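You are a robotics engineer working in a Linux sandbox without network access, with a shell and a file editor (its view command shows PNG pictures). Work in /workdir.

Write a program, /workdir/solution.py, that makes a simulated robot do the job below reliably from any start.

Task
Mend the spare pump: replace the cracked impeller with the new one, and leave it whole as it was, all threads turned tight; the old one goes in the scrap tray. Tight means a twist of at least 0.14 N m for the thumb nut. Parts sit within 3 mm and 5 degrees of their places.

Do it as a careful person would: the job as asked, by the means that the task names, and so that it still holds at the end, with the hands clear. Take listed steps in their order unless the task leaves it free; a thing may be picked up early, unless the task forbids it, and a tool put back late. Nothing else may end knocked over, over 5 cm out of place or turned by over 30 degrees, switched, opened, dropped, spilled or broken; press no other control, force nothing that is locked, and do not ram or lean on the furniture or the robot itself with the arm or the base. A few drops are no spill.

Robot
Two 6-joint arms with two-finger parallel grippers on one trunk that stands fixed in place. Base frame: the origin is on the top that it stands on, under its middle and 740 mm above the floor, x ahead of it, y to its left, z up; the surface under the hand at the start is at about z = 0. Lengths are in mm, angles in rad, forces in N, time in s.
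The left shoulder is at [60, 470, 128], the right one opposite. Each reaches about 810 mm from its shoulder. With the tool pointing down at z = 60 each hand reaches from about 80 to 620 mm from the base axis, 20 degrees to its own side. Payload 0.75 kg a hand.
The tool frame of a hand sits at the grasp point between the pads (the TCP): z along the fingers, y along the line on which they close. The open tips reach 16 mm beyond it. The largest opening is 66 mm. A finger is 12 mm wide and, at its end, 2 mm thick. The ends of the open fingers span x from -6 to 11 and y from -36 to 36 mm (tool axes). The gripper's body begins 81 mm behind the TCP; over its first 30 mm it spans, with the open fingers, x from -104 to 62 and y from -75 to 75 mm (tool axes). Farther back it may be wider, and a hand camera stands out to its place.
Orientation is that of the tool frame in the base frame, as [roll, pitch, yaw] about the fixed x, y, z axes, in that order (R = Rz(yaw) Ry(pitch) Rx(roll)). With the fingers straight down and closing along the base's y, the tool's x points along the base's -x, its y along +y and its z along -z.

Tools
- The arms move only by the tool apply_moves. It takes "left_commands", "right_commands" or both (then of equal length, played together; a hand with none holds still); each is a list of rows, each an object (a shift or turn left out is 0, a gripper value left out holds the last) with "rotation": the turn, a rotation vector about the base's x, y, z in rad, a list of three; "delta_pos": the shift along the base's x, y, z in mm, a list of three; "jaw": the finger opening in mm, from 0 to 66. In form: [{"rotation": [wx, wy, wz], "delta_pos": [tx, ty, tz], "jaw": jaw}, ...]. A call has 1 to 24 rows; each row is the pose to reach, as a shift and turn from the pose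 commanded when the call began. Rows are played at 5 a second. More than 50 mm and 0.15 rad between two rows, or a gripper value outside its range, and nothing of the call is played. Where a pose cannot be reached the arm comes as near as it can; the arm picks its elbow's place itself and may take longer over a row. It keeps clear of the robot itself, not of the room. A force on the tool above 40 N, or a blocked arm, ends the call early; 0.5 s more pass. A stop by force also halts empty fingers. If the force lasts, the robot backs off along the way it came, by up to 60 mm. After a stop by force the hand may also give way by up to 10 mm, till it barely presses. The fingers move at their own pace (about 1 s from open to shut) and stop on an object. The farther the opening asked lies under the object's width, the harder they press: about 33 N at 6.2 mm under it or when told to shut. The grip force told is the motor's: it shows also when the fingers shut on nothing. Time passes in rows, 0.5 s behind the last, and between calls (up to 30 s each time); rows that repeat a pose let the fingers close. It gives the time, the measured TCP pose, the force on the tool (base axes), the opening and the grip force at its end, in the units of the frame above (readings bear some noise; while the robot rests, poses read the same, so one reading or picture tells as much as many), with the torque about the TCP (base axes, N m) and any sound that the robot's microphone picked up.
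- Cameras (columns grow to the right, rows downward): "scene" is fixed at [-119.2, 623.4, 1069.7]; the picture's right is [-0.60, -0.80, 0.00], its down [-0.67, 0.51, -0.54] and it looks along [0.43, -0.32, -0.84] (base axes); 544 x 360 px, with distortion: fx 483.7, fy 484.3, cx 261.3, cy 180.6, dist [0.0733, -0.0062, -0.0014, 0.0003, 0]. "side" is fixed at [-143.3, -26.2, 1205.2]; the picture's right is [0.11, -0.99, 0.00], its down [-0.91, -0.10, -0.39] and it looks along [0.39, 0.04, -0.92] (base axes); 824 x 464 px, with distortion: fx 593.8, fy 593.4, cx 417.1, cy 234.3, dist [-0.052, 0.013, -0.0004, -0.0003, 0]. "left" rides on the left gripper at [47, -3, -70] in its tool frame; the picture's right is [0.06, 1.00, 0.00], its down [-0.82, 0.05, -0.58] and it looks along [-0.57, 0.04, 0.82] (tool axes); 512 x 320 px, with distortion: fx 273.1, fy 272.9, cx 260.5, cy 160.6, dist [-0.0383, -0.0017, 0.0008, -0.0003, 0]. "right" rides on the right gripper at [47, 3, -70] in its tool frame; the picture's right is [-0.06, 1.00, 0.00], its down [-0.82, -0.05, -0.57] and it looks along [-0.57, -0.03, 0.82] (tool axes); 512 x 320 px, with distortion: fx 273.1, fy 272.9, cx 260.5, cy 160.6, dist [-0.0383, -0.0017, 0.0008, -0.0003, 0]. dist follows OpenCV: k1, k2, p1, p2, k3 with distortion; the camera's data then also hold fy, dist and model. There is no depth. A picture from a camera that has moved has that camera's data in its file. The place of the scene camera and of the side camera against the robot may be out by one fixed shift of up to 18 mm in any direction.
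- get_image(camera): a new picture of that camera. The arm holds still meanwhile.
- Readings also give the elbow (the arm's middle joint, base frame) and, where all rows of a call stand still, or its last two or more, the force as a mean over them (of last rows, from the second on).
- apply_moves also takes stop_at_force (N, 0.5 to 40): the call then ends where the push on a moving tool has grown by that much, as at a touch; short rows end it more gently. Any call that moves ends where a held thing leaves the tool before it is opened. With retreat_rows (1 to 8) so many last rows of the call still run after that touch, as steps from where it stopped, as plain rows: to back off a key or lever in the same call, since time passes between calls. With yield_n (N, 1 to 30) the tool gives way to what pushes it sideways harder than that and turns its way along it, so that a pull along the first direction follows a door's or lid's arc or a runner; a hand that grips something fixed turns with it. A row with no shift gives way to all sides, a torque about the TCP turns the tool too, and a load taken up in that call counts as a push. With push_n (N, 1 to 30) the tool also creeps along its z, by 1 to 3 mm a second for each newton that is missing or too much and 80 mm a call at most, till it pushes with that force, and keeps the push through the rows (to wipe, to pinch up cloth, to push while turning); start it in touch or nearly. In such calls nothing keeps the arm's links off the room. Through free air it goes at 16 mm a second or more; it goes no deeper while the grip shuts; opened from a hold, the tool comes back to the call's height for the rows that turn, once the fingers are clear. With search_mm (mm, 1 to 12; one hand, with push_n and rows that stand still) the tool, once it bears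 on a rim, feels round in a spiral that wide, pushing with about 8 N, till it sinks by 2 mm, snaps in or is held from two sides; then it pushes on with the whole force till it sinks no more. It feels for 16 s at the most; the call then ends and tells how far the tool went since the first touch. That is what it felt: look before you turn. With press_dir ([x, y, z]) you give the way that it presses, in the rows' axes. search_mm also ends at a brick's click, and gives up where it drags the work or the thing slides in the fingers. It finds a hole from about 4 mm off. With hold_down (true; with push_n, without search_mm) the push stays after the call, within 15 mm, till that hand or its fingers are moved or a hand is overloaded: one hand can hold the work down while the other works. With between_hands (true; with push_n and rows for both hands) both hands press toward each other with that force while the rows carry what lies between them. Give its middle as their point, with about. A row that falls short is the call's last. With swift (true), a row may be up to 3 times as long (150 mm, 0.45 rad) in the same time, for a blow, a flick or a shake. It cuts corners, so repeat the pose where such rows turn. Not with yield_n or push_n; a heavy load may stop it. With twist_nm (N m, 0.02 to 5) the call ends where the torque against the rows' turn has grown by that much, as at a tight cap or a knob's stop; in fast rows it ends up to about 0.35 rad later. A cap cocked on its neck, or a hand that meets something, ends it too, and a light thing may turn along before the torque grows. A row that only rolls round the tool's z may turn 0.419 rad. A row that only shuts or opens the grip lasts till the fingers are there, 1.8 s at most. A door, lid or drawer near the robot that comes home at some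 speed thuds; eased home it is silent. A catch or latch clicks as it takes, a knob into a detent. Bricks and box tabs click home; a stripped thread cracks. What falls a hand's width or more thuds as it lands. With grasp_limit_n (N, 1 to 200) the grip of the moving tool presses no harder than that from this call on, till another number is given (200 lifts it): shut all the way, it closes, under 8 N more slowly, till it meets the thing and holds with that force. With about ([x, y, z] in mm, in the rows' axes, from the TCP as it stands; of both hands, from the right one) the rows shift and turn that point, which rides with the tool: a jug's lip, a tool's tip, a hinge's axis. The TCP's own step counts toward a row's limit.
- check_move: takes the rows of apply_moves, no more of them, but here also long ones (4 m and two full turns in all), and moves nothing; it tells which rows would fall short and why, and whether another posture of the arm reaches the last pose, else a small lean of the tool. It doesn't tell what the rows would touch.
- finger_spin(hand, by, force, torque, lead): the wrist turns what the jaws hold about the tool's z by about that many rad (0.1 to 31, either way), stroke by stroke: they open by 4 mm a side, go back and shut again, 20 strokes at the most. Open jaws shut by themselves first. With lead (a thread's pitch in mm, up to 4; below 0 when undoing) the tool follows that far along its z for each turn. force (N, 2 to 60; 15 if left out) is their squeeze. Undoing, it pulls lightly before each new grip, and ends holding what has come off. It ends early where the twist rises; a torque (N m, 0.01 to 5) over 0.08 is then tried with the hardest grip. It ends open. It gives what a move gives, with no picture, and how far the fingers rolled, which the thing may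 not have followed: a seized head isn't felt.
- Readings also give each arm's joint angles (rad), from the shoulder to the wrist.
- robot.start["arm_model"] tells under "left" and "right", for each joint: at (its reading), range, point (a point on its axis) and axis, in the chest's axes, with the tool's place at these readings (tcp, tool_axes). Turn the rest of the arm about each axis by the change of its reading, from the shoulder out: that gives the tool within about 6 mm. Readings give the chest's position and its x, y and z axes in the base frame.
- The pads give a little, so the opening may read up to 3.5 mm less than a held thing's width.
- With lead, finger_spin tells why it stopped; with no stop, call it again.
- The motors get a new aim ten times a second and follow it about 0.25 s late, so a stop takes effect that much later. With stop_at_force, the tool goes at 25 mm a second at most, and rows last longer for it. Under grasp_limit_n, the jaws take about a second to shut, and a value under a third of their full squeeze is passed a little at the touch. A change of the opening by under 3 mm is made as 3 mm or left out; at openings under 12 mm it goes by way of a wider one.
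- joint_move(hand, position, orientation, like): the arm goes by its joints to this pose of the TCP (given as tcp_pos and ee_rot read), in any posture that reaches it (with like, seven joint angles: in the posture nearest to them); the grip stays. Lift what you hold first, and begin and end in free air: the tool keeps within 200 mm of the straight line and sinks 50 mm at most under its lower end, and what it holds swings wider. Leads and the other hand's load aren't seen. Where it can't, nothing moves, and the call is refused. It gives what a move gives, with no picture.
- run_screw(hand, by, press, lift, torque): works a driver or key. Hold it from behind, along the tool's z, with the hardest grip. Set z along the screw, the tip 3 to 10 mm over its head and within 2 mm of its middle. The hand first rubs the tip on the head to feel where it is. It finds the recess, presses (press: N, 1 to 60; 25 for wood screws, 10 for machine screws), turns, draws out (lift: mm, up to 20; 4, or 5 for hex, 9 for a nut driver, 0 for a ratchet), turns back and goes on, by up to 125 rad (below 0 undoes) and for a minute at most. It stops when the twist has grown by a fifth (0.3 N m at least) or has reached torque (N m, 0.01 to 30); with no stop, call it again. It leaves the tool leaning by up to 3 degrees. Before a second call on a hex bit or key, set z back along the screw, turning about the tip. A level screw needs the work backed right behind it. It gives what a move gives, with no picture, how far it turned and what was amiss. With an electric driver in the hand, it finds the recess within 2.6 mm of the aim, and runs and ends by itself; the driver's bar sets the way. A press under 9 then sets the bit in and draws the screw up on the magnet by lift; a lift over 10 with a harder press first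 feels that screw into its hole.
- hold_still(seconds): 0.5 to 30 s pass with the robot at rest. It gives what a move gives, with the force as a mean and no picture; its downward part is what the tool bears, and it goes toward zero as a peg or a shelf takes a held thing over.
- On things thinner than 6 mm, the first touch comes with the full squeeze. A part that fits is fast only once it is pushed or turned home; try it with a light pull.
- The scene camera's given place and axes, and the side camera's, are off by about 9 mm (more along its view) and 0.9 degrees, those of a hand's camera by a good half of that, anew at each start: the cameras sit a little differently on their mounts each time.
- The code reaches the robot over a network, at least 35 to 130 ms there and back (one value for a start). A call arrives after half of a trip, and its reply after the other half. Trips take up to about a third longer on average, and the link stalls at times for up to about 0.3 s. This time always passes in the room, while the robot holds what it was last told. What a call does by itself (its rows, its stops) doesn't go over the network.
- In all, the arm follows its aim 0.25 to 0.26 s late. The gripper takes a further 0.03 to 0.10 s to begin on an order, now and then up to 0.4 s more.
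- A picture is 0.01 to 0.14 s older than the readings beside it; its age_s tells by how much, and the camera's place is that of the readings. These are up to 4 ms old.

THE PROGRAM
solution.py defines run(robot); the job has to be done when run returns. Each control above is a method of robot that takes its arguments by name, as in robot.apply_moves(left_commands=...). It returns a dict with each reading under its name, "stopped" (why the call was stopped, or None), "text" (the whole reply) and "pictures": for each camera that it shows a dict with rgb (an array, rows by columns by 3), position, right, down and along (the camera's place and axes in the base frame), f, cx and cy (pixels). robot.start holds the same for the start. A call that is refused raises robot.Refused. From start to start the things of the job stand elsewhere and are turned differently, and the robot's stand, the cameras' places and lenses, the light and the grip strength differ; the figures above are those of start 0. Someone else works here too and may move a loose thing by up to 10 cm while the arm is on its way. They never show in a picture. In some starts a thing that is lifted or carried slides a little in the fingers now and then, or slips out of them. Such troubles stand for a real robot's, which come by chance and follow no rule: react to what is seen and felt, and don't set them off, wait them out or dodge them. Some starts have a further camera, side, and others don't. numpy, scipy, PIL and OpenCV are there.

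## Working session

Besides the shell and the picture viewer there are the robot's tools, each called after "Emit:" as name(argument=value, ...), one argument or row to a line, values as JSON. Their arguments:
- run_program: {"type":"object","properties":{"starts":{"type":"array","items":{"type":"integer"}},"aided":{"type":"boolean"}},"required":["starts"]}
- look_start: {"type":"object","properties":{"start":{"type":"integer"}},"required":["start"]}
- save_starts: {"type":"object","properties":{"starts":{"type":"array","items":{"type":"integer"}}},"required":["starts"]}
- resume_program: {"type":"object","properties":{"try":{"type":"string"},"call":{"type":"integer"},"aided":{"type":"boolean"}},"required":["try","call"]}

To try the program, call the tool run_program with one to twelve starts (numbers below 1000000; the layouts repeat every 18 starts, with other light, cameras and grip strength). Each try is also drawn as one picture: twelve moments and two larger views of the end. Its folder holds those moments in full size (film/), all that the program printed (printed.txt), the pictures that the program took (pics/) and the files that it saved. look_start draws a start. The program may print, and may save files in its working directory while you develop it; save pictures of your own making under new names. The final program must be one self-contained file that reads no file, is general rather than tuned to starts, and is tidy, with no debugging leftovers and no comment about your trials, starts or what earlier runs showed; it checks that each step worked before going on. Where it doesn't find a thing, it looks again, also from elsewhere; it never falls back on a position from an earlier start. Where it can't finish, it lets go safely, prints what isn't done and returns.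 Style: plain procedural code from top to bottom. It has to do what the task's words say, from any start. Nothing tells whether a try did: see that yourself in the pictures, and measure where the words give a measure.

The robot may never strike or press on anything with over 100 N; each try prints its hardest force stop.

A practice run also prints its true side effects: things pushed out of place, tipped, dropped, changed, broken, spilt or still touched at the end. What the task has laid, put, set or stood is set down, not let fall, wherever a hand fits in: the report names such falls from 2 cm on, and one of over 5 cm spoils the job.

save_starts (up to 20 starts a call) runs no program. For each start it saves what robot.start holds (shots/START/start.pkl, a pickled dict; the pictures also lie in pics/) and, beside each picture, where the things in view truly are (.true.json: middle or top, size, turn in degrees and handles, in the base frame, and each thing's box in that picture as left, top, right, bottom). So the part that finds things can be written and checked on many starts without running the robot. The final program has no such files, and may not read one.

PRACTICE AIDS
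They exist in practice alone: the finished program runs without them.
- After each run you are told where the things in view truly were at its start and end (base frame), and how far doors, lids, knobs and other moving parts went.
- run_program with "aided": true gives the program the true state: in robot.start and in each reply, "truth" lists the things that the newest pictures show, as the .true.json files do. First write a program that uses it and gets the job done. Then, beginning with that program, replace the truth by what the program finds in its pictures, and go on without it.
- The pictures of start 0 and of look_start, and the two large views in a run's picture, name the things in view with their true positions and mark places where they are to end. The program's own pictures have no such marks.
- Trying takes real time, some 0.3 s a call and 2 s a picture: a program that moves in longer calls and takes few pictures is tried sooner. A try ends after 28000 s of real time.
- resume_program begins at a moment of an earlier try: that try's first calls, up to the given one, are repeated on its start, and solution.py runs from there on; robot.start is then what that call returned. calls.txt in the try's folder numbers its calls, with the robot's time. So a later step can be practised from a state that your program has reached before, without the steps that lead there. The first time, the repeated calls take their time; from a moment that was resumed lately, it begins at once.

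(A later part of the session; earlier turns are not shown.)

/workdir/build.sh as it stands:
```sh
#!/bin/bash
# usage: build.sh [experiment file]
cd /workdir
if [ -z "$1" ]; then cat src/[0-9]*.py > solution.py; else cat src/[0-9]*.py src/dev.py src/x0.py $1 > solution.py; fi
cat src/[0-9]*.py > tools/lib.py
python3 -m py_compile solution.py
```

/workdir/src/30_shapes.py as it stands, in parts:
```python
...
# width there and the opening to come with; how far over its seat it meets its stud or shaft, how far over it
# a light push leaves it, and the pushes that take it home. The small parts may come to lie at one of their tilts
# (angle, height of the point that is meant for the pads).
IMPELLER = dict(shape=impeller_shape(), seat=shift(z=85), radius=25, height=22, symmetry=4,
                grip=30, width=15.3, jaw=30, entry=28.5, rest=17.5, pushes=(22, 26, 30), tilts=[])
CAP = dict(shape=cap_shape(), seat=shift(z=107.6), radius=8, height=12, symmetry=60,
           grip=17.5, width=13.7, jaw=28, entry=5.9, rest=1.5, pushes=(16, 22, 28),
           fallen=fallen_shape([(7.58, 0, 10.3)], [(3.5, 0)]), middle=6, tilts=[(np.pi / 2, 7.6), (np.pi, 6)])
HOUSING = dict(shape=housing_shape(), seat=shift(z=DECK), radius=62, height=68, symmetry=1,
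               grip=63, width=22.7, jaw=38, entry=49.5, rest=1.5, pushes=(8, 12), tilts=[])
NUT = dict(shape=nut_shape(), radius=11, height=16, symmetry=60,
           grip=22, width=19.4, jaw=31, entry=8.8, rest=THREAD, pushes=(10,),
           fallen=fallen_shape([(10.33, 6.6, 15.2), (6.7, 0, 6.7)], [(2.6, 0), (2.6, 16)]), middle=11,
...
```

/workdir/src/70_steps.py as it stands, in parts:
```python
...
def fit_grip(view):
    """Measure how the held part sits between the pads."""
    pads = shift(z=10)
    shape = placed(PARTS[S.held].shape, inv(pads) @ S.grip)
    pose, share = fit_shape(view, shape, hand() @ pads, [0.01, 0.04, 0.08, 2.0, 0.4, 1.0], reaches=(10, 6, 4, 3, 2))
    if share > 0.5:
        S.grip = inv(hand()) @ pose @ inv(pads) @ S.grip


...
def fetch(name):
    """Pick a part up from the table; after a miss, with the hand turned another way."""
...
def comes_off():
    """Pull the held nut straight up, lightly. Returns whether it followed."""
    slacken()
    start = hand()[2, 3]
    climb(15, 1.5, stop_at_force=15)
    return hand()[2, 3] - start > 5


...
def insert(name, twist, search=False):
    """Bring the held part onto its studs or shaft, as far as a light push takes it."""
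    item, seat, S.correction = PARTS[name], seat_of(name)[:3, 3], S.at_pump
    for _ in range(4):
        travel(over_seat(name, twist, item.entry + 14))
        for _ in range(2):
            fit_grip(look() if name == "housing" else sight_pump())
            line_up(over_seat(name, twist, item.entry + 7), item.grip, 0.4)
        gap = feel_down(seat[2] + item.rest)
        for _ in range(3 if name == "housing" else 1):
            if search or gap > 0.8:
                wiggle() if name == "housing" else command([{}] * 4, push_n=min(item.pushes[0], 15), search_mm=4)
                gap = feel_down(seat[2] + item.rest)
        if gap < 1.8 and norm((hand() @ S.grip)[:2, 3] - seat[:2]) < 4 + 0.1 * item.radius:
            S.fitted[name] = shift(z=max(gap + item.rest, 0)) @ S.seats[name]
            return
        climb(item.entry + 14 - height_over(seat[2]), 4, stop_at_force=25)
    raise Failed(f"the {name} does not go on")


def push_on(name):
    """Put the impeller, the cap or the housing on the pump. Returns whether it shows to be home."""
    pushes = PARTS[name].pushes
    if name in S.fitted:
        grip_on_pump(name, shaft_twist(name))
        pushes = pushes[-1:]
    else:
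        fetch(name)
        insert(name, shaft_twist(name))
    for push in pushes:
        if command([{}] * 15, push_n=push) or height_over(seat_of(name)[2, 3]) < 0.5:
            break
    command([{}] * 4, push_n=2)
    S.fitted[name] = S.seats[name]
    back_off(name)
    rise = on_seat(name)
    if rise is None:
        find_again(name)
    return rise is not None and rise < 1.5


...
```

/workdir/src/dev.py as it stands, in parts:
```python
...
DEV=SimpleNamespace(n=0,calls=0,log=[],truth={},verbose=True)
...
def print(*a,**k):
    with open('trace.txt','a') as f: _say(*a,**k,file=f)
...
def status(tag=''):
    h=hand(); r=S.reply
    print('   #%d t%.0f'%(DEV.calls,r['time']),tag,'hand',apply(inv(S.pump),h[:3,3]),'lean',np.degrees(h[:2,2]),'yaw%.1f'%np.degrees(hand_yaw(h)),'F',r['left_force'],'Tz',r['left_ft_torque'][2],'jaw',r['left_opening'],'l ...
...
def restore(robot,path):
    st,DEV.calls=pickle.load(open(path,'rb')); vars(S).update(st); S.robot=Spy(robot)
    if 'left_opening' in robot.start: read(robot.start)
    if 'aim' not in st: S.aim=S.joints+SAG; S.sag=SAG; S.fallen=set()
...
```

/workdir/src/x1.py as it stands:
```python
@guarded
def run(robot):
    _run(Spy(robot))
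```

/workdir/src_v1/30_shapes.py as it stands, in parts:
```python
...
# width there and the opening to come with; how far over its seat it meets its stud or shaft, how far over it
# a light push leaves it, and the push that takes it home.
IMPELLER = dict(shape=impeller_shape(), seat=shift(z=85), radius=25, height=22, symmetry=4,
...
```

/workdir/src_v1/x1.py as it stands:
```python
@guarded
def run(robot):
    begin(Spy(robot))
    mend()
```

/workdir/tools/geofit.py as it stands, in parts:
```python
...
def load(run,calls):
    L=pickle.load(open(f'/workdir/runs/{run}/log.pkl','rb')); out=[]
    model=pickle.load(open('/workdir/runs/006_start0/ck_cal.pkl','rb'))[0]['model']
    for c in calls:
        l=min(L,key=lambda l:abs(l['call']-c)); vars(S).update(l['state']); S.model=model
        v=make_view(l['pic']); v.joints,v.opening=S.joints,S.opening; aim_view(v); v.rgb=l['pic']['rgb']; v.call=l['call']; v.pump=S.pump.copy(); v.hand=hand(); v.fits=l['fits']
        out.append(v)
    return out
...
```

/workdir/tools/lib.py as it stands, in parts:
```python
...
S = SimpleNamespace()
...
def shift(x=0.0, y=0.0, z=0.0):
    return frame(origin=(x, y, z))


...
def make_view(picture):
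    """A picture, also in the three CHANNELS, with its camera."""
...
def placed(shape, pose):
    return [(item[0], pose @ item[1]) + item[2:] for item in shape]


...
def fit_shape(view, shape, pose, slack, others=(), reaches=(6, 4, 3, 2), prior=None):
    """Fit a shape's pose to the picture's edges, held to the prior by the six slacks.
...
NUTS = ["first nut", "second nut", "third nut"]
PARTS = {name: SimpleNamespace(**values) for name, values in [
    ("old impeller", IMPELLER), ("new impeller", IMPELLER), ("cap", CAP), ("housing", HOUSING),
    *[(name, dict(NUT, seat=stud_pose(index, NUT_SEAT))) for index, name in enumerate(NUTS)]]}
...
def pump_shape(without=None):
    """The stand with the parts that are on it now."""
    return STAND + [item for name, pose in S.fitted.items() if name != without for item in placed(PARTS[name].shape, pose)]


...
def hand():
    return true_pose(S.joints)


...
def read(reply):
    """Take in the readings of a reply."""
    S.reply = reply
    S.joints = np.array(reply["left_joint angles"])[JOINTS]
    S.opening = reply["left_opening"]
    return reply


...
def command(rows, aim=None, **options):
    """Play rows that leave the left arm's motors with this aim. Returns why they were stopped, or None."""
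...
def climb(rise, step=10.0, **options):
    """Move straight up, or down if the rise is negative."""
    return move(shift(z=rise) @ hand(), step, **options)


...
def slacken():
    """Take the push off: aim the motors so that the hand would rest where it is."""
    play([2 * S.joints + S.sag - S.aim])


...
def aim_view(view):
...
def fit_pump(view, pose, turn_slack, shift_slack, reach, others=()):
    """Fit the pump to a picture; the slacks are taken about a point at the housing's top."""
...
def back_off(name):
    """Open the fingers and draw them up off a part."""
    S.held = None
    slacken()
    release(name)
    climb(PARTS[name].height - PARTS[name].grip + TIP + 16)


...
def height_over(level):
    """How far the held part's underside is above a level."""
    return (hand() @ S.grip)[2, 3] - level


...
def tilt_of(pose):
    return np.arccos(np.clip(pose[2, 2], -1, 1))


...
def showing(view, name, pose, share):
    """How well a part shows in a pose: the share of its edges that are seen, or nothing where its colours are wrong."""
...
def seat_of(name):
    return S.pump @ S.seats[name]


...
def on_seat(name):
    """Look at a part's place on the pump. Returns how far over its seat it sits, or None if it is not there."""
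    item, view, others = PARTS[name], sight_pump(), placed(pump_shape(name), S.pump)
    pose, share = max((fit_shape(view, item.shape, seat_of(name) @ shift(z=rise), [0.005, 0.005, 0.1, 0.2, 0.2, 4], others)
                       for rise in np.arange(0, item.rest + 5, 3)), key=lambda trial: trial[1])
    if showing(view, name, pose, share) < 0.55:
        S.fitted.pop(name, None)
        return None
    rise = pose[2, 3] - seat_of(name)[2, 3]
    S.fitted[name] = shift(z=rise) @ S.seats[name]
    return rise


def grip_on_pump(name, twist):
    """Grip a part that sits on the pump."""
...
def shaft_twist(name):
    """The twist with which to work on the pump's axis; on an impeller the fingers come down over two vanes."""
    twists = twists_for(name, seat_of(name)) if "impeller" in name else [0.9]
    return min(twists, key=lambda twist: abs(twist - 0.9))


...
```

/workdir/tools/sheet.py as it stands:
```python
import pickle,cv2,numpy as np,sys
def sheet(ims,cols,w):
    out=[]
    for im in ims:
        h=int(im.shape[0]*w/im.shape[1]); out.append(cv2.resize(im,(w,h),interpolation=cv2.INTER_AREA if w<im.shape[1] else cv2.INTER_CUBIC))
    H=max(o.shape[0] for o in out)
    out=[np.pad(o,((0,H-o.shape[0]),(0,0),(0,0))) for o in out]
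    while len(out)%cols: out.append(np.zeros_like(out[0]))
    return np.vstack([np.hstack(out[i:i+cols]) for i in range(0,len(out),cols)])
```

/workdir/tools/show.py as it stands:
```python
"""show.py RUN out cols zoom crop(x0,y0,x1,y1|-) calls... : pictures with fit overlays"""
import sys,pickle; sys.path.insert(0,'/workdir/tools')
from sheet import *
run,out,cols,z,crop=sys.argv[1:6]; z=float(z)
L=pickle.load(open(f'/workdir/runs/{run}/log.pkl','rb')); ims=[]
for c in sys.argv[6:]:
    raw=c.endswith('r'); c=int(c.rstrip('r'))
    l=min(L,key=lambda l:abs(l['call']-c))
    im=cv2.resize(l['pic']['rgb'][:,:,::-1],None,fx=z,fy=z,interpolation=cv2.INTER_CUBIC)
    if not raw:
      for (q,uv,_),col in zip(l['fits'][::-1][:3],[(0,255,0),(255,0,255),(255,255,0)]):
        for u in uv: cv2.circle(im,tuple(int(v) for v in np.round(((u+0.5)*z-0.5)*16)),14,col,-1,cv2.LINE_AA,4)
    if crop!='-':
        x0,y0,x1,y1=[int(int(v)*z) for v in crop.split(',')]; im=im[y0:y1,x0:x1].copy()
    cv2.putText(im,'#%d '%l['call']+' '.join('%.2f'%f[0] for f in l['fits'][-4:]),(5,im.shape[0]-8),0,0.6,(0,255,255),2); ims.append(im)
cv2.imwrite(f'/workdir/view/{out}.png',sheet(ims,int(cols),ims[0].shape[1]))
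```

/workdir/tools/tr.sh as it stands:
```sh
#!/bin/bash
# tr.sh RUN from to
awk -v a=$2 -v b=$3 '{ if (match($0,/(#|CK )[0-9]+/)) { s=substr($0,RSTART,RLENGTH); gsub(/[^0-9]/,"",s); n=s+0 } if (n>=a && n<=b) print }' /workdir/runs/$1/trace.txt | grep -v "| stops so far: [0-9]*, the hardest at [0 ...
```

```bash
cd /workdir && python3 tools/sum.py 03 04 | grep -o "^[0-9_a-z]*\| r[1-9][0-9]*\.[0-9]" | tr '\n' ' '; echo; cat > src/x2.py <<'E'
@guarded
def run(robot):
    restore(robot,'/workdir/runs/042_start10/ck_352.pkl')
    DEV.verbose=False
    name='new impeller'; item=PARTS[name]; level=seat_of(name)[2,3]
    grip_on_pump(name, shaft_twist(name))
    for k in range(3):
        for j in range(30):
            r=climb(-1.0,1.0); status('plain %.1f %s'%(height_over(level),r or ''))
            if r or S.reply['left_force'][2]>35 or height_over(level)<8: break
        break
    slacken(); status('slack')
    for push in (26,30,30):
        r=command([{}]*15,push_n=push); status('push %d %.1f %s'%(push,height_over(level),r or ''))
    back_off(name); on_seat(name)
E
./build.sh src/x2.py
```

```text
030_start0 030_start1  r1.3 030_start2  r10.8 030_start3  r1.0 031_start4 031_start5  r1.5 031_start8  r1.3 031_start9 031_start13  r13.1 031_start14 031_start16  r1.2 031_start17 032_start13 033_start13 034_start14 035_start14 036_start9 037_start9 038_start4 038_start9  r1.5 038_start13 038_start14 039_start4 040_start4 041_start4 041_start5 041_start8 041_start17  r7.5 042_start5 042_start6 042_start7 042_start10  r13.6  r12.1  r6.2  r2.0 042_start11 042_start12  r4.2  r3.2 042_start15 
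```

Emit:
resume_program(
  try="042_start10",
  call=352,
)

```text
start 10: the program ran to its end; ended at 642 s after 39 calls; force stops 2, the hardest at 42 N; side effects: none; picture: runs/043_start10/film.png
truly, at the start (base frame, mm): new impeller middle [315.0, 383.0, 11.0], turned -133.0 degrees; pump housing middle [245.0, 150.0, 117.0], turned -90.0 degrees; shaft cap middle [250.0, 150.0, 114.0], turned -90.0 degrees; thumb nut middle [298.0, 150.0, 132.0], turned -90.0 degrees; thumb nut middle [230.0, 194.0, 132.0], turned -90.0 degrees; thumb nut middle [230.0, 106.0, 132.0], turned -90.0 degrees; scrap top [235.0, -70.0, 4.0], turned -90.0 degrees; leaflet middle [542.0, 437.0, 133.0], turned -83.0 degrees
truly, at the end (base frame, mm): new impeller middle [250.0, 150.0, 96.0], turned -180.0 degrees; pump housing middle [51.0, 154.0, 34.0], turned -120.0 degrees; shaft cap middle [379.0, 222.0, 6.0], turned -42.0 degrees; thumb nut middle [264.0, 285.0, 8.0], turned 145.0 degrees; thumb nut middle [392.0, 151.0, 8.0], turned 65.0 degrees; thumb nut middle [185.0, 284.0, 8.0], turned -105.0 degrees; cracked impeller middle [231.0, -50.0, 15.0], turned -6.0 degrees; scrap top [235.0, -70.0, 4.0], turned -90.0 degrees; scrap tray middle [235.0, -70.0, 14.0], turned -90.0 degrees; leaflet middle [542.0, 437.0, 133.0], turned -83.0 degrees
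```

```bash
cd /workdir && tools/tr.sh 043_start10 0 9999 200 | sed 's/lean.*yaw[-0-9.]* //'
```

```text
 #357 t599 line_up() hand [ -0.34 -0.28 143.07] F [0.3, -1.5, 2.0] Tz 0.01 jaw 30.4 lead [ 2.9 -0.4 -0.6]
 #359 t601 lower_to(128.61,) 1.0 hand [ 0.7 0.84 128.51] F [0.9, -0.8, 2.1] Tz -0.02 jaw 30.4 lead [ 1.8 -1.5 0. ]
 #360 t603 grasp() 1.0 hand [ 0.38 0.63 127.94] F [1.1, -1.0, 7.4] Tz 0.01 jaw 15.3 lead [ 2.1 -1.3 0.6]
 #361 t604 plain 13.6 hand [ 0.38 0.63 127.94] F [0.5, -0.9, 6.1] Tz -0.01 jaw 15.3 lead [ 2.1 -1.3 -0.4]
 #362 t605 plain 13.6 hand [ 0.38 0.63 127.94] F [-0.5, 1.4, 11.4] Tz -0.02 jaw 15.3 lead [ 2.1 -1.3 -1.4]
 #363 t606 plain 14.4 hand [ 0.59 0.29 128.69] F [-1.7, 1.0, 13.7] Tz -0.01 jaw 15.3 lead [ 1.9 -0.9 -3.2]
 #364 t607 plain 13.8 hand [ 0.49 0.45 128.12] F [0.0, 0.2, 13.6] Tz 0.0 jaw 15.1 lead [ 2. -1.1 -3.6]
 #365 t608 plain 14.2 hand [ 0.55 0.36 128.58] F [-0.4, 1.1, 15.5] Tz 0.03 jaw 15.1 lead [ 2. -1. -5.1]
 #366 t609 plain 14.0 hand [ 0.55 0.35 128.38] F [-1.0, 1.6, 14.8] Tz -0.01 jaw 15.1 lead [ 1.9 -0.9 -5.9]
 #367 t610 plain 13.5 hand [ 0.46 0.5 127.81] F [-2.0, 1.0, 17.5] Tz 0.0 jaw 15.1 lead [ 2. -1.1 -6.3]
 #368 t611 plain 14.2 hand [ 0.66 0.17 128.57] F [-1.7, 2.9, 17.4] Tz 0.0 jaw 15.1 lead [ 1.8 -0.7 -8. ]
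 #369 t612 plain 13.7 hand [ 0.46 0.49 127.99] F [-2.7, 4.3, 18.5] Tz -0.05 jaw 15.1 lead [ 2. -1. -8.5]
 #370 t613 plain 13.4 hand [ 0.73 0.06 127.72] F [-4.2, 3.1, 21.3] Tz -0.04 jaw 15.1 lead [ 1.7 -0.6 -9.2]
 #371 t614 plain 14.1 hand [ 0.09 -0.32 128.47] F [-4.2, 4.3, 23.5] Tz -0.01 jaw 15.1 lead [ 2.3 -0.2 -10.9]
 #372 t615 plain 13.6 hand [ -0.01 -0.17 127.89] F [-4.6, 5.0, 25.2] Tz -0.03 jaw 15.1 lead [ 2.4 -0.3 -11.4]
 #373 t616 plain 13.0 hand [ -0.21 0.16 127.32] F [-4.7, 5.2, 27.4] Tz 0.02 jaw 15.1 lead [ 2.6 -0.6 -11.8]
 #374 t617 plain 13.7 hand [ -0. -0.18 128.08] F [-4.4, 6.9, 28.8] Tz -0.02 jaw 15.1 lead [ 2.4 -0.2 -13.5]
 #375 t618 plain 12.9 hand [ 0.7 0.11 127.23] F [-4.8, 7.6, 28.9] Tz 0.01 jaw 15.3 lead [ 1.6 -0.5 -13.7]
 #376 t619 plain 12.9 hand [ 0.7 0.11 127.23] F [-5.9, 7.1, 28.1] Tz 0.03 jaw 15.1 lead [ 1.6 -0.5 -14.7]
 #377 t620 plain 11.8 hand [ 0.71 0.08 126.1 ] F [-5.7, 7.5, 30.1] Tz 0.04 jaw 15.3 lead [ 1.6 -0.4 -14.6]
 #378 t621 plain 11.2 hand [ 0.71 0.07 125.53] F [-4.8, 8.4, 29.6] Tz -0.01 jaw 15.3 lead [ 1.6 -0.4 -15. ]
 #379 t622 plain 10.9 hand [ 0.77 -0.02 125.25] F [-4.8, 8.7, 29.9] Tz 0.02 jaw 15.3 lead [ 1.5 -0.2 -15.7]
 #380 t623 plain 10.4 hand [ 0.77 -0.02 124.69] F [-4.3, 6.9, 33.6] Tz -0.01 jaw 15.3 lead [ 1.5 -0.2 -16.1]
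 #381 t624 plain 9.8 hand [ 0.67 0.14 124.12] F [-5.3, 9.3, 31.7] Tz -0.04 jaw 15.3 lead [ 1.5 -0.3 -16.6]
 #382 t625 plain 9.8 hand [ 0.67 0.14 124.12] F [-6.6, 10.5, 33.8] Tz -0.03 jaw 15.3 lead [ 1.5 -0.3 -17.6]
 #383 t626 plain 9.2 hand [ 0.57 0.3 123.55] F [-7.4, 10.2, 35.4] Tz 0.0 jaw 15.3 lead [ 1.6 -0.4 -18. ]
 #384 t627 slack hand [ 0.57 0.3 123.55] F [1.3, -2.0, -0.6] Tz -0.03 jaw 15.1 lead [ 1.1 -1.8 3.9]
 #385 t630 push 26 7.1 hand [ 0.24 0.84 121.39] F [-4.0, 8.2, 24.3] Tz -0.04 jaw 15.1 lead [0. 0. 0.]
 #386 t634 push 30 4.9 hand [ 0.12 0.31 119.19] F [-7.7, 12.9, 30.8] Tz -0.04 jaw 15.1 lead [0. 0. 0.]
 #387 apply_moves | stopped in row 15 (left hand): the force on the tool passed its limit at 41 N (the readings are from after the stop); the commanded pose is now the measured one
 #387 t638 push 30 0.3 stopped in row 15 (left hand): the force on the tool passed its limit at 41 N (the readings are from after the stop); the commanded pose is now the measured one hand [ -0.45 0.5
 #391 on_seat new impeller rise 0.1413837763026038 shares [0.66 0.81 0.79 0.55 0.4 0.41 0.29 0.26 0.27]
```

```bash
cd /workdir && python3 - <<'E'
import re
def sub(path, old, new):
    s=open(path).read(); assert s.count(old)==1,(path,old,s.count(old)); open(path,'w').write(s.replace(old,new))
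P='src/70_steps.py'
sub(P,'''    pose, share = fit_shape(view, shape, hand() @ pads, [0.01, 0.04, 0.08, 2.0, 0.4, 1.0], reaches=(10, 6, 4, 3, 2))
    if share > 0.5:
        S.grip = inv(hand()) @ pose @ inv(pads) @ S.grip
''','''    best, least = hand() @ pads, 0.5
    for slide in (0, 4, -4, 8):
        pose, share = fit_shape(view, shape, hand() @ pads @ shift(z=slide), [0.01, 0.04, 0.08, 2.0, 0.4, 1.5],
                                reaches=(10, 6, 4, 3, 2))
        if share > least:
            best, least = pose, share + 0.1
    S.grip = inv(hand()) @ best @ inv(pads) @ S.grip
''')
sub(P,'''    climb(15, 1.5, stop_at_force=15)
    return hand()[2, 3] - start > 5
''','''    stopped = climb(14, 1.5, stop_at_force=15)
    return not stopped and hand()[2, 3] - start > 4.5 and S.reply["left_force"][2] > -10
''')
sub(P,'''def push_on(name):
    """Put the impeller, the cap or the housing on the pump. Returns whether it shows to be home."""
    pushes = PARTS[name].pushes
    if name in S.fitted:
        grip_on_pump(name, shaft_twist(name))
        pushes = pushes[-1:]
    else:
        fetch(name)
        insert(name, shaft_twist(name))
    for push in pushes:
        if command([{}] * 15, push_n=push) or height_over(seat_of(name)[2, 3]) < 0.5:
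            break
    command([{}] * 4, push_n=2)
    S.fitted[name] = S.seats[name]
''','''def press(force):
    """Push the held part down in short steps, giving way sideways, till it bears this force."""
    for _ in range(40):
        x, y, z = S.reply["left_force"]
        if z > force or move(shift(0.1 * x, 0.1 * y, -np.clip((force - z) / 3, 1, 4)) @ hand(), 2):
            return


def push_on(name):
    """Put the impeller, the cap or the housing on the pump. Returns whether it shows to be home."""
    if name in S.fitted:
        grip_on_pump(name, shaft_twist(name))
        press(1.3 * PARTS[name].push)
    else:
        fetch(name)
        insert(name, shaft_twist(name))
        press(PARTS[name].push)
    S.fitted[name] = S.seats[name]
''')
sub(P,'''command([{}] * 4, push_n=min(item.pushes[0], 15), search_mm=4)''','''command([{}] * 4, push_n=min(item.push, 15), search_mm=4)''')
Q='src/30_shapes.py'
sub(Q,'pushes=(22, 26, 30)','push=35'); sub(Q,'pushes=(16, 22, 28)','push=30'); sub(Q,'pushes=(8, 12)','push=13'); sub(Q,'pushes=(10,)','push=10')
sub(Q,'and the pushes that take it home','and the push that takes it home')
E
cat > src/x2.py <<'E'
_move=move
@guarded
def run(robot):
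    global move
    restore(robot,'/workdir/runs/042_start10/ck_352.pkl')
    DEV.verbose=False
    name='new impeller'; item=PARTS[name]; level=seat_of(name)[2,3]
    grip_on_pump(name, shaft_twist(name))
    def move(*a,**k):
        r=_move(*a,**k); status('plain %.1f %s'%(height_over(level),r or '')); return r
    press(35)
    print('--')
    press(45)
    move=_move
    back_off(name); on_seat(name)
E
./build.sh src/x2.py
```

```text
(no output)
```

Emit:
resume_program(
  try="042_start10",
  call=352,
)

```text
start 10: the program ran to its end; ended at 625 s after 29 calls; force stops 1, the hardest at 41 N; side effects: none; picture: runs/044_start10/film.png
truly, at the start (base frame, mm): new impeller middle [315.0, 383.0, 11.0], turned -133.0 degrees; pump housing middle [245.0, 150.0, 117.0], turned -90.0 degrees; shaft cap middle [250.0, 150.0, 114.0], turned -90.0 degrees; thumb nut middle [298.0, 150.0, 132.0], turned -90.0 degrees; thumb nut middle [230.0, 194.0, 132.0], turned -90.0 degrees; thumb nut middle [230.0, 106.0, 132.0], turned -90.0 degrees; scrap top [235.0, -70.0, 4.0], turned -90.0 degrees; leaflet middle [542.0, 437.0, 133.0], turned -83.0 degrees
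truly, at the end (base frame, mm): new impeller middle [250.0, 150.0, 96.0], turned 180.0 degrees; pump housing middle [51.0, 154.0, 34.0], turned -120.0 degrees; shaft cap middle [379.0, 222.0, 6.0], turned -42.0 degrees; thumb nut middle [264.0, 285.0, 8.0], turned 145.0 degrees; thumb nut middle [392.0, 151.0, 8.0], turned 65.0 degrees; thumb nut middle [185.0, 284.0, 8.0], turned -105.0 degrees; cracked impeller middle [231.0, -50.0, 15.0], turned -6.0 degrees; scrap top [235.0, -70.0, 4.0], turned -90.0 degrees; scrap tray middle [235.0, -70.0, 14.0], turned -90.0 degrees; leaflet middle [542.0, 437.0, 133.0], turned -83.0 degrees
```

```bash
cd /workdir && tools/tr.sh 044_start10 0 9999 200 | sed 's/hand.*yaw[-0-9.]* //'
```

```text
 #359 t603 line_up() F [0.7, -1.4, 1.8] Tz 0.03 jaw 30.4 lead [ 2.9 -0.4 -0.6]
 #361 t605 lower_to(128.61,) 1.0 F [0.4, -1.0, 2.6] Tz 0.04 jaw 30.4 lead [ 2.8 -0.2 -0.5]
 #362 t606 grasp() 1.0 F [0.6, -1.5, 6.0] Tz 0.02 jaw 15.3 lead [ 2.8 -0.2 0.4]
 #363 t608 plain 13.8 F [-1.7, 1.5, 13.7] Tz 0.01 jaw 15.3 lead [ 3.1 -0.7 -3.8]
 #364 t609 plain 13.7 F [-2.0, 1.4, 17.0] Tz -0.01 jaw 15.1 lead [ 2.6 -0. -7.7]
 #365 t610 plain 13.4 F [-3.2, 4.1, 22.4] Tz -0.07 jaw 15.1 lead [ 2.3 0.3 -11.4]
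 #366 t611 plain 12.3 F [-4.4, 4.9, 28.7] Tz -0.02 jaw 15.3 lead [ 1.9 0.8 -14.3]
 #367 t612 plain 11.5 F [-5.4, 6.4, 29.2] Tz 0.03 jaw 15.3 lead [ 1.6 1.1 -15.5]
 #368 t613 plain 11.5 F [-3.9, 5.3, 33.8] Tz -0.03 jaw 15.1 lead [ 0.9 2. -17.4]
 #369 t614 plain 10.8 F [-3.6, 5.0, 33.3] Tz -0.01 jaw 15.1 lead [ 0.7 2.2 -17.7]
 #370 t615 plain 8.8 F [-3.5, 3.9, 31.5] Tz 0.02 jaw 15.1 lead [ 0.4 2.5 -16.7]
 #371 t616 plain 8.5 F [-3.8, 5.0, 30.7] Tz 0.03 jaw 15.1 lead [ 0.2 2.8 -17.5]
 #372 t616 plain 7.1 F [-1.8, 1.7, 28.5] Tz -0.02 jaw 15.1 lead [ -0.4 3.6 -17.5]
 #373 t618 plain 5.1 F [-3.0, 2.3, 26.8] Tz 0.01 jaw 15.1 lead [ -0.3 3.3 -17.7]
 #374 t618 plain 3.7 F [-3.2, 2.8, 27.7] Tz 0.01 jaw 15.1 lead [ -0.8 3.8 -19. ]
 #375 t620 plain 0.5 F [-1.8, 1.6, 26.5] Tz 0.0 jaw 15.1 lead [ -1.2 4.3 -18.2]
 #376 t620 plain -0.1 F [-1.7, 3.9, 39.2] Tz 0.0 jaw 15.1 lead [ -1.1 4. -20.4]
--
 #377 apply_moves | stopped in row 1 (left hand): the force on the tool passed its limit at 41 N (the readings are from after the stop); the commanded pose is now the measured one
 #377 t622 plain 0.7 stopped in row 1 (left hand): the force on the tool passed its limit at 41 N (the readings are from after the stop); the commanded pose is now the measured one hand [ -0.41 1.14 1
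 #381 on_seat new impeller rise 0.0760954085281611 shares [0.69 0.79 0.79 0.56 0.41 0.41 0.3 0.25 0.26]
```

```bash
cd /workdir && python3 tools/show.py 042_start11 out 2 2.2 120,60,420,300 386r 386 && cat > tools/t_seat.py <<'E'
import sys,pickle,re,glob,time; sys.path.insert(0,'/workdir/tools')
import lib
from lib import *
np.set_printoptions(precision=1,suppress=True,linewidth=200)
for d in sorted(glob.glob('/workdir/runs/04[12]*')):
    calls={int(m.group(1)):(m.group(2),m.group(3)) for m in re.finditer(r'#(\d+) on_seat (.*?) rise (\S+)',open(d+'/trace.txt').read())}
    L=pickle.load(open(d+'/log.pkl','rb'))
    st,_=pickle.load(open(sorted(glob.glob(d+'/ck_*'))[0],'rb'))
    for l in L:
        if l['call'] not in calls: continue
        name,old=calls[l['call']]
        vars(S).update(st); vars(S).update(l['state'])
        v=make_view(l['pic']); v.joints,v.opening=S.joints,S.opening; aim_view(v)
        pose,share=fit_pump(v,S.pump,0.004,2.0,6); S.correction=S.pump@inv(pose)@S.correction; aim_view(v)
        item,others=PARTS[name],placed(pump_shape(name),S.pump)
        out=[]
        for loose in (0,1):
            T=[]
            for rise in np.arange(0, item.entry if loose else item.rest+5, 3):
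                sl=[0.03,0.03,0.1,0.7,0.7,4] if loose and rise>0 else [0.005, 0.005, 0.1, 0.2, 0.2, 4]
                T.append(fit_shape(v,item.shape,seat_of(name)@shift(z=rise),sl,others))
            pose,share=max(T,key=lambda t:t[1]); p=inv(seat_of(name))@pose
            out.append('%.2f %s tilt %.1f'%(showing(v,name,pose,share),p[:3,3],np.degrees(tilt_of(p))))
        t=[t for t in l['truth']] 
        print(d[-7:],l['call'],name,old[:4],'|',' | '.join(out))
E
OMP_NUM_THREADS=1 python3 tools/t_seat.py
```

```text
start17 383 new impeller 7.53 | 0.70 [0.1 0.1 7.5] tilt 0.6 | 0.92 [ 0.3 -0.3  7.4] tilt 2.8
start17 403 new impeller 0.24 | 0.91 [ 0.2 -0.2  0.2] tilt 0.3 | 0.93 [ 0.3 -0.2  0.2] tilt 0.8
start17 444 cap -0.1 | 1.20 [-0.   0.  -0.1] tilt 0.0 | 1.20 [-0.   0.  -0.1] tilt 0.0
start17 492 housing -0.0 | 0.93 [ 0.1 -0.  -0. ] tilt 0.1 | 0.93 [ 0.2 -0.1 -0.1] tilt 0.2
start17 621 first nut 0.29 | 1.19 [-0.   0.1  0.3] tilt 0.0 | 1.19 [-0.   0.1  0.3] tilt 0.0
start17 740 second nut -0.0 | 1.19 [ 0.1  0.  -0. ] tilt 0.0 | 1.14 [ 0.1  0.1 -0.2] tilt 0.0
start17 1079 third nut 0.05 | 1.20 [-0.  -0.   0.1] tilt 0.0 | 1.20 [-0.  -0.   0.1] tilt 0.0
_start4 365 new impeller 0.36 | 0.92 [ 0.1 -0.   0.4] tilt 0.1 | 0.92 [ 0.1 -0.   0.4] tilt 0.1
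_start4 421 cap -0.0 | 1.20 [ 0.   0.  -0.1] tilt 0.0 | 1.20 [ 0.   0.  -0.1] tilt 0.0
_start4 476 housing 0.16 | 0.92 [-0.  -0.   0.2] tilt 0.0 | 0.93 [-0.1 -0.   0.2] tilt 0.0
_start4 633 first nut 0.44 | 1.17 [ 0.1 -0.1  0.4] tilt 0.0 | 1.17 [ 0.1 -0.2  0.5] tilt 0.5
_start4 925 second nut 0.26 | 1.20 [0.  0.  0.3] tilt 0.0 | 1.20 [0.  0.  0.3] tilt 0.0
_start4 1119 third nut 0.38 | 1.12 [ 0.1 -0.   0.4] tilt 0.1 | 1.12 [ 0.1 -0.   0.4] tilt 0.1
_start5 340 new impeller 0.36 | 0.89 [0.1 0.2 0.4] tilt 0.2 | 0.92 [0.2 0.3 0.2] tilt 0.7
_start5 381 cap -0.1 | 1.20 [-0.  -0.1 -0.1] tilt 0.0 | 1.20 [-0.  -0.1 -0.1] tilt 0.0
_start5 424 housing 0.04 | 0.91 [0.  0.1 0. ] tilt 0.1 | 0.91 [0.  0.1 0. ] tilt 0.1
_start5 547 first nut 0.32 | 1.19 [ 0.  -0.   0.3] tilt 0.0 | 1.19 [ 0.  -0.   0.3] tilt 0.0
_start5 673 second nut 0.61 | 1.14 [-0.2 -0.1  0.6] tilt 0.1 | 1.14 [-0.2 -0.1  0.6] tilt 0.1
_start8 357 new impeller 0.32 | 0.88 [ 0.1 -0.2  0.3] tilt 0.1 | 0.88 [ 0.1 -0.2  0.3] tilt 0.1
_start8 403 cap 0.47 | 1.20 [0.1 0.1 0.5] tilt 0.0 | 1.20 [0.1 0.1 0.5] tilt 0.0
_start8 449 housing 0.06 | 0.98 [-0.1  0.1  0.1] tilt 0.1 | 0.98 [-0.1  0.1  0.1] tilt 0.1
_start8 568 first nut 0.04 | 1.20 [ 0.  -0.1  0. ] tilt 0.0 | 1.20 [ 0.  -0.1  0. ] tilt 0.0
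_start8 679 second nut 0.46 | 1.17 [-0.1 -0.1  0.5] tilt 0.1 | 1.17 [-0.2 -0.3  0.9] tilt 0.4
_start8 966 third nut -0.1 | 1.14 [-0.   0.1 -0.1] tilt 0.0 | 1.16 [ 0.1  0.1 -0.2] tilt 0.8
start10 349 new impeller 13.6 | 0.77 [-0.2 -0.2 13.6] tilt 0.3 | 0.87 [-0.4 -0.4 13.2] tilt 2.9
start10 369 new impeller 12.1 | 0.77 [-0.2 -0.3 12.1] tilt 0.3 | 0.98 [-0.6 -0.3 10.7] tilt 5.1
start10 389 new impeller 6.18 | 0.83 [-0.3 -0.2  6.2] tilt 0.3 | 0.98 [-0.5 -0.2  5.6] tilt 2.1
start10 406 new impeller 0.22 | 0.83 [-0.2 -0.2  0.2] tilt 0.3 | 0.82 [-0.4 -0.2  3.8] tilt 4.4
start10 446 cap -0.0 | 1.20 [ 0.  0. -0.] tilt 0.0 | 1.20 [ 0.  0. -0.] tilt 0.0
start10 494 housing 0.15 | 0.93 [-0.   0.2  0.2] tilt 0.1 | 0.93 [-0.   0.2  0.2] tilt 0.1
start10 611 first nut 0.44 | 1.14 [ 0.1 -0.1  0.4] tilt 0.1 | 1.14 [ 0.1 -0.1  0.4] tilt 0.1
start10 741 second nut 0.75 | 1.17 [-0.1 -0.1  0.8] tilt 0.1 | 1.19 [-0.  -0.3  1.4] tilt 0.9
start10 786 third nut 2.00 | 1.07 [ 0.5 -0.   2. ] tilt 0.2 | 1.12 [0.8 0.2 3.5] tilt 0.7
start10 862 third nut 0.03 | 1.14 [-0.1  0.   0. ] tilt 0.1 | 1.14 [-0.1  0.   0. ] tilt 0.1
start11 386 new impeller None | 0.49 [ 0.2  0.  12.3] tilt 0.1 | 0.54 [-0.3 -0.1 19.7] tilt 4.8
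start12 369 new impeller 0.38 | 0.93 [0.1 0.2 0.4] tilt 0.2 | 0.95 [0.1 0.3 0.3] tilt 0.6
start12 411 cap 0.07 | 1.20 [-0.1 -0.1  0.1] tilt 0.0 | 1.20 [-0.1 -0.1  0.1] tilt 0.0
start12 451 housing 0.11 | 0.90 [0.1 0.1 0.1] tilt 0.1 | 0.90 [0.1 0.1 0.1] tilt 0.1
start12 571 first nut 0.61 | 1.19 [ 0.1 -0.   0.6] tilt 0.0 | 1.19 [ 0.1 -0.   0.6] tilt 0.0
start12 615 second nut 4.23 | 1.09 [-0.2  0.6  4.2] tilt 0.3 | 1.07 [-0.2  0.6  4. ] tilt 0.3
start12 686 second nut 0.43 | 1.09 [-0.  -0.   0.4] tilt 0.0 | 1.09 [-0.  -0.   0.4] tilt 0.0
start12 724 third nut 3.18 | 1.09 [ 0.2 -0.1  3.2] tilt 0.1 | 1.10 [0.3 0.  4. ] tilt 0.7
start12 792 third nut 0.03 | 1.17 [-0.1  0.   0. ] tilt 0.1 | 1.17 [-0.1  0.   0. ] tilt 0.1
start15 376 new impeller 0.34 | 0.89 [ 0.2 -0.1  0.3] tilt 0.0 | 0.89 [ 0.2 -0.1  0.3] tilt 0.0
start15 422 cap -0.0 | 1.20 [-0.   0.  -0.1] tilt 0.0 | 1.20 [-0.   0.  -0.1] tilt 0.0
_start5 349 new impeller 0.38 | 0.89 [0.1 0.2 0.4] tilt 0.1 | 0.92 [0.2 0.3 0.2] tilt 0.5
_start5 388 cap 0.72 | 1.20 [0.1 0.  0.7] tilt 0.0 | 1.20 [0.1 0.  0.7] tilt 0.0
_start5 436 housing 0.24 | 0.89 [0.1 0.1 0.2] tilt 0.2 | 0.89 [0.2 0.2 0.3] tilt 0.4
_start5 597 first nut 0.75 | 1.19 [0.  0.  0.8] tilt 0.0 | 1.19 [0.  0.  0.8] tilt 0.0
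_start5 712 second nut 0.80 | 1.19 [-0.1 -0.   0.8] tilt 0.1 | 1.19 [-0.1 -0.   0.8] tilt 0.1
_start5 832 third nut 0.71 | 1.14 [0.  0.1 0.7] tilt 0.1 | 1.14 [0.  0.1 0.7] tilt 0.1
_start6 391 new impeller 0.16 | 0.91 [ 0.2 -0.2  0.2] tilt 0.1 | 0.91 [ 0.2 -0.2  0.2] tilt 0.1
_start6 429 cap -0.1 | 1.20 [ 0.   0.  -0.2] tilt 0.0 | 1.20 [ 0.   0.  -0.2] tilt 0.0
_start6 475 housing 0.09 | 0.92 [0.1 0.1 0.1] tilt 0.1 | 0.92 [0.1 0.1 0.1] tilt 0.1
_start6 596 first nut 0.60 | 1.20 [ 0.2 -0.   0.6] tilt 0.1 | 1.20 [ 0.2 -0.   0.6] tilt 0.1
_start6 737 second nut 0.50 | 1.19 [-0.2 -0.1  0.5] tilt 0.1 | 1.20 [-0.3 -0.3  1.1] tilt 0.6
_start6 854 third nut 0.06 | 1.19 [0.1 0.  0.1] tilt 0.0 | 1.19 [0.1 0.  0.1] tilt 0.0
_start7 362 new impeller 0.53 | 0.91 [ 0.1 -0.2  0.5] tilt 0.1 | 0.93 [ 0.2 -0.3  0.3] tilt 0.6
_start7 413 cap 0.05 | 1.20 [-0.   0.   0.1] tilt 0.0 | 1.20 [-0.   0.   0.1] tilt 0.0
_start7 454 housing 0.16 | 0.94 [0.1 0.  0.2] tilt 0.1 | 0.94 [0.1 0.  0.2] tilt 0.1
_start7 574 first nut 0.59 | 1.14 [ 0.  -0.   0.6] tilt 0.0 | 1.14 [ 0.  -0.   0.6] tilt 0.0
_start7 702 second nut 0.36 | 1.19 [-0.1 -0.   0.4] tilt 0.0 | 1.19 [-0.1 -0.   0.4] tilt 0.0
_start7 819 third nut 0.25 | 1.19 [ 0.1 -0.   0.3] tilt 0.0 | 1.19 [ 0.1 -0.   0.3] tilt 0.0
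```

View /workdir/view/out.png

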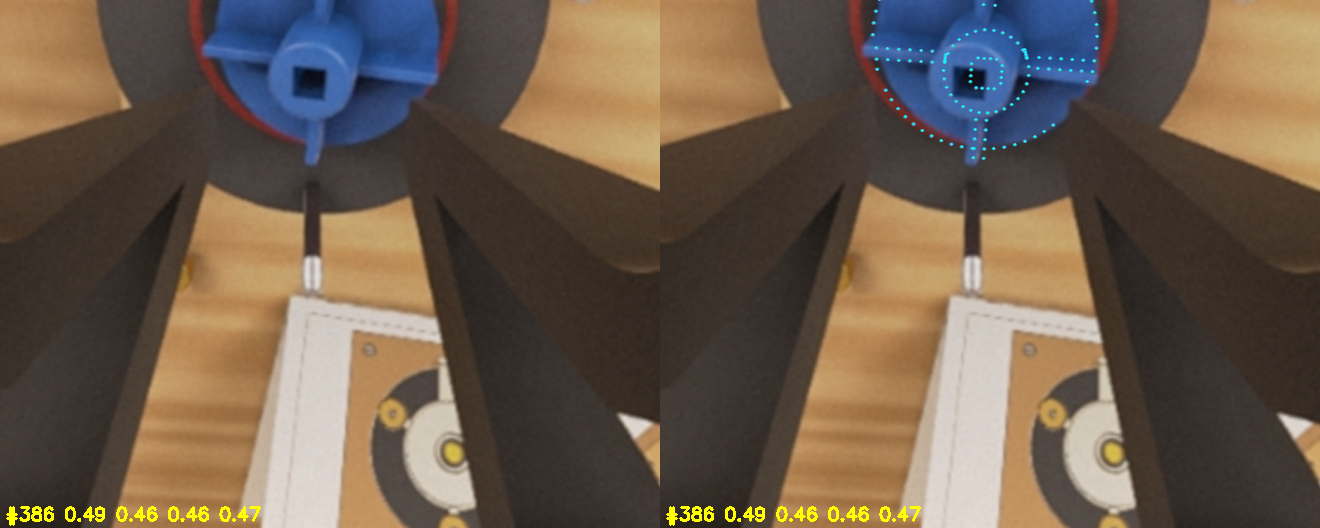

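```bash
cd /workdir && tools/tr.sh 042_start12 585 640 170 | grep -v "pump fit" | sed 's/lean.*yaw/yaw/' | cut -c1-150 | head -60
```

```text
 #586 t927 line_up() hand [135.46 43.68 36.98] yaw155.7 F [0.4, -0.6, 2.4] Tz 0.05 jaw 31.1 lead [ 3.5 -1. -1. ]
 #589 t930 lower_to(22.02,) 1.0 hand [137.89 44.07 21.7 ] yaw155.7 F [0.4, -0.9, 2.3] Tz 0.02 jaw 31.1 lead [ 1. -1.3 -3.2]
 #590 t931 grasp() 1.0 hand [138.44 44.51 21.47] yaw155.8 F [0.7, -0.1, 6.6] Tz 0.01 jaw 19.6 lead [ 0.5 -1.8 -3. ]
 #593 t938 roll(-5.31,) hand [133.89 45.92 194.55] yaw99.8 F [4.3, -3.9, 1.1] Tz 0.02 jaw 19.6 lead [0.6 0.4 4.9]
 #596 fit_grip share 0.77 [-1.68 0.34 21.15] tilt [ 0.8 -0.29] yaw -31.0
 #599 t946 line_up(22, 0.4) hand [-19.9 42.27 158.89] yaw78.9 F [0.1, -1.5, 1.1] Tz 0.01 jaw 19.6 lead [ 2.3 -1. -1. ]
 #600 fit_grip share 0.90 [-1.47 0.24 20.72] tilt [ 1. -0.33] yaw -30.7
 #602 t950 line_up(22, 0.4) hand [-20.46 42.38 161.51] yaw79.6 F [0.8, -2.7, 1.3] Tz 0.0 jaw 19.6 lead [ 2.3 -1.2 -1. ]
 #604 t953 feel_down(128.6,) 5.0 hand [-19.21 43.1 154.33] yaw79.2 F [-0.1, 1.1, 9.4] Tz -0.04 jaw 19.6 lead [ 1.1 -1.9 -2.9]
 #605 apply_moves | the left tool went since the first touch: [-1.6, -1.4, -4.4] / stopped in row 4 (left hand): it sank and bears again, or is held f
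 #607 t968 feel_down(128.6,) 0.4 hand [-21.19 41.59 149.8 ] yaw79.3 F [-1.1, 4.1, 13.9] Tz -0.04 jaw 19.2 lead [ 0.1 -0.2 -5. ]
 #608 t971 roll(5.39,) hand [-19.44 42.2 147.55] yaw130.7 F [-0.4, 1.7, 9.7] Tz -0.01 jaw 19.2 lead [-1.7 -0.9 -2.7]
 #610 t975 comes_off() 1.0 hand [-20.28 43.28 152.63] yaw130.9 F [-0.2, -4.5, -23.7] Tz 0.04 jaw 19.2 lead [ 1.3 -2.8 13.5]
 #611 apply_moves | stopped in row 2 (left hand): the held thing left the tool; the commanded pose is now the measured one
CK 611 == let_go second nut
CK 611 == find_again second nut second nut
SLIP second nut at [133.46 198.65 178.34] rel [-20.44 43.86]
 #615 on_seat second nut rise 4.23856349114692 shares [0.68 0.88 0.88 0.89 0.89]
CK 615 == screw_on second nut 
 #616 t983 roll(-5.4,) hand [-19.95 40.66 228.01] yaw79.6 F [1.7, -3.5, 1.9] Tz 0.0 jaw 31.1 lead [-0.1 1.7 0.8]
 #622 t991 line_up() hand [-20.22 43.02 166.15] yaw80.0 F [-0.5, -0.6, 2.0] Tz 0.01 jaw 31.1 lead [ 2.3 -1.1 -1. ]
 #625 t994 lower_to(149.94,) 1.0 hand [-19.54 42.91 149.47] yaw79.9 F [-0.3, 0.4, 2.6] Tz 0.0 jaw 31.1 lead [ 1.6 -0.9 -1.5]
 #626 t995 grasp() 1.0 hand [-20.88 42.46 149.18] yaw79.7 F [-1.3, 0.0, 4.7] Tz -0.03 jaw 19.6 lead [ 2.9 -0.4 -1.2]
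 #627 t996 feel_down(128.6,) -0.7 hand [-20.88 42.46 149.18] yaw79.7 F [-0.5, 1.2, 12.6] Tz -0.04 jaw 19.2 lead [ 2.9 -0.4 -3.7]
 #628 t1000 roll(5.4,) hand [-19.05 43.15 147.46] yaw131.0 F [-0.8, -0.4, 5.2] Tz 0.03 jaw 19.2 lead [ 1. -1.2 -2. ]
 #630 t1002 comes_off() 0.0 hand [-19.4 42.98 148.32] yaw131.1 F [0.4, -0.2, 3.9] Tz -0.02 jaw 19.2 lead [0. 0. 0.]
 #635 t1010 roll(-5.38,) hand [-19.94 40.92 187.56] yaw79.3 F [1.4, -3.9, -0.2] Tz 0.01 jaw 31.1 lead [0.9 0.8 2.1]
 #640 t1016 line_up() hand [-19.88 43.17 165.34] yaw79.9 F [-0.7, 0.0, 1.6] Tz -0.04 jaw 31.1 lead [ 2.3 -1. -1. ]
```

```bash
cd /workdir && cat > tools/ed.py <<'E'
def sub(path, old, new):
    path='/workdir/src/'+{1:'10_head',2:'20_vision',3:'30_shapes',4:'40_arm',5:'50_calib',6:'60_table',7:'70_steps',0:'x0'}[path]+'.py'
    s=open(path).read(); assert s.count(old)==1,(path,old,s.count(old)); open(path,'w').write(s.replace(old,new))
E
cd tools && python3 - <<'E'
from ed import sub
sub(7,'''    pose, share = max((fit_shape(view, item.shape, seat_of(name) @ shift(z=rise), [0.005, 0.005, 0.1, 0.2, 0.2, 4], others)
                       for rise in np.arange(0, item.rest + 5, 3)), key=lambda trial: trial[1])
    if showing(view, name, pose, share) < 0.55:
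        S.fitted.pop(name, None)
        return None
    rise = pose[2, 3] - seat_of(name)[2, 3]
    S.fitted[name] = shift(z=rise) @ S.seats[name]
    return rise
''','''    # Upright first; a part that is only just on may sit askew.
    for tilt, aside, highest, reach in ((0.005, 0.2, item.rest + 5, 6), (0.1, 1.0, item.entry + 3, 14)):
        trials = [fit_shape(view, item.shape, seat_of(name) @ shift(z=rise), [tilt, tilt, 0.1, aside, aside, 4], others,
                            np.geomspace(reach, 2, reach // 4 + 3)) for rise in np.arange(0, highest, 3)]
        pose, share = max(trials, key=lambda trial: trial[1])
        if showing(view, name, pose, share) > 0.55:
            rise = pose[2, 3] - seat_of(name)[2, 3]
            S.fitted[name] = shift(z=rise) @ S.seats[name]
            return rise
    S.fitted.pop(name, None)
    return None
''')
sub(7,'move(shift(0.1 * x, 0.1 * y, -np.clip((force - z) / 3, 1, 4)) @ hand(), 2)','move(shift(0.15 * x, 0.15 * y, -np.clip((force - z) / 4, 1, 4)) @ hand(), 2)')
E
cd .. && ./build.sh src/x1.py && cat > tools/t_seat.py <<'E'
import sys,pickle,re,glob,time; sys.path.insert(0,'/workdir/tools')
import lib
from lib import *
np.set_printoptions(precision=1,suppress=True,linewidth=200)
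sh=lib.showing
def showing(v,n,p,s):
    r=sh(v,n,p,s); q=inv(seat_of(n))@p; O.append('%.2f/%.2f %s t%.0f'%(r,s,q[:3,3],np.degrees(tilt_of(q)))); return r
lib.showing=showing
for d in sorted(glob.glob('/workdir/runs/04[12]*')):
    calls={int(m.group(1)):(m.group(2),m.group(3)) for m in re.finditer(r'#(\d+) on_seat (.*?) rise (\S+)',open(d+'/trace.txt').read())}
    L=pickle.load(open(d+'/log.pkl','rb'))
    st,_=pickle.load(open(sorted(glob.glob(d+'/ck_*'))[0],'rb'))
    for l in L:
        if l['call'] not in calls: continue
        name,old=calls[l['call']]
        tests=[name] if old=='None' else []
        if name=='new impeller': tests+=['cap','housing','first nut']
        if name=='housing': tests+=NUTS
        for n in tests:
            vars(S).update(st); vars(S).update(pickle.loads(pickle.dumps(l['state'])))
            v=make_view(l['pic']); v.joints,v.opening=S.joints,S.opening; aim_view(v)
            pose,share=fit_pump(v,S.pump,0.004,2.0,6); S.correction=S.pump@inv(pose)@S.correction; aim_view(v)
            lib.sight_pump=lambda:v; O=[]
            r=on_seat(n)
            if r is not None or max(float(o[:4]) for o in O)>0.4: print(d[-7:],l['call'],n,r,O)
E
OMP_NUM_THREADS=1 python3 tools/t_seat.py
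```

```text
start11 386 new impeller 18.25402574591321 ['0.49/0.49 [ 0.2  0.  12.3] t0', '0.95/0.95 [-0.5  0.4 18.3] t11']
```

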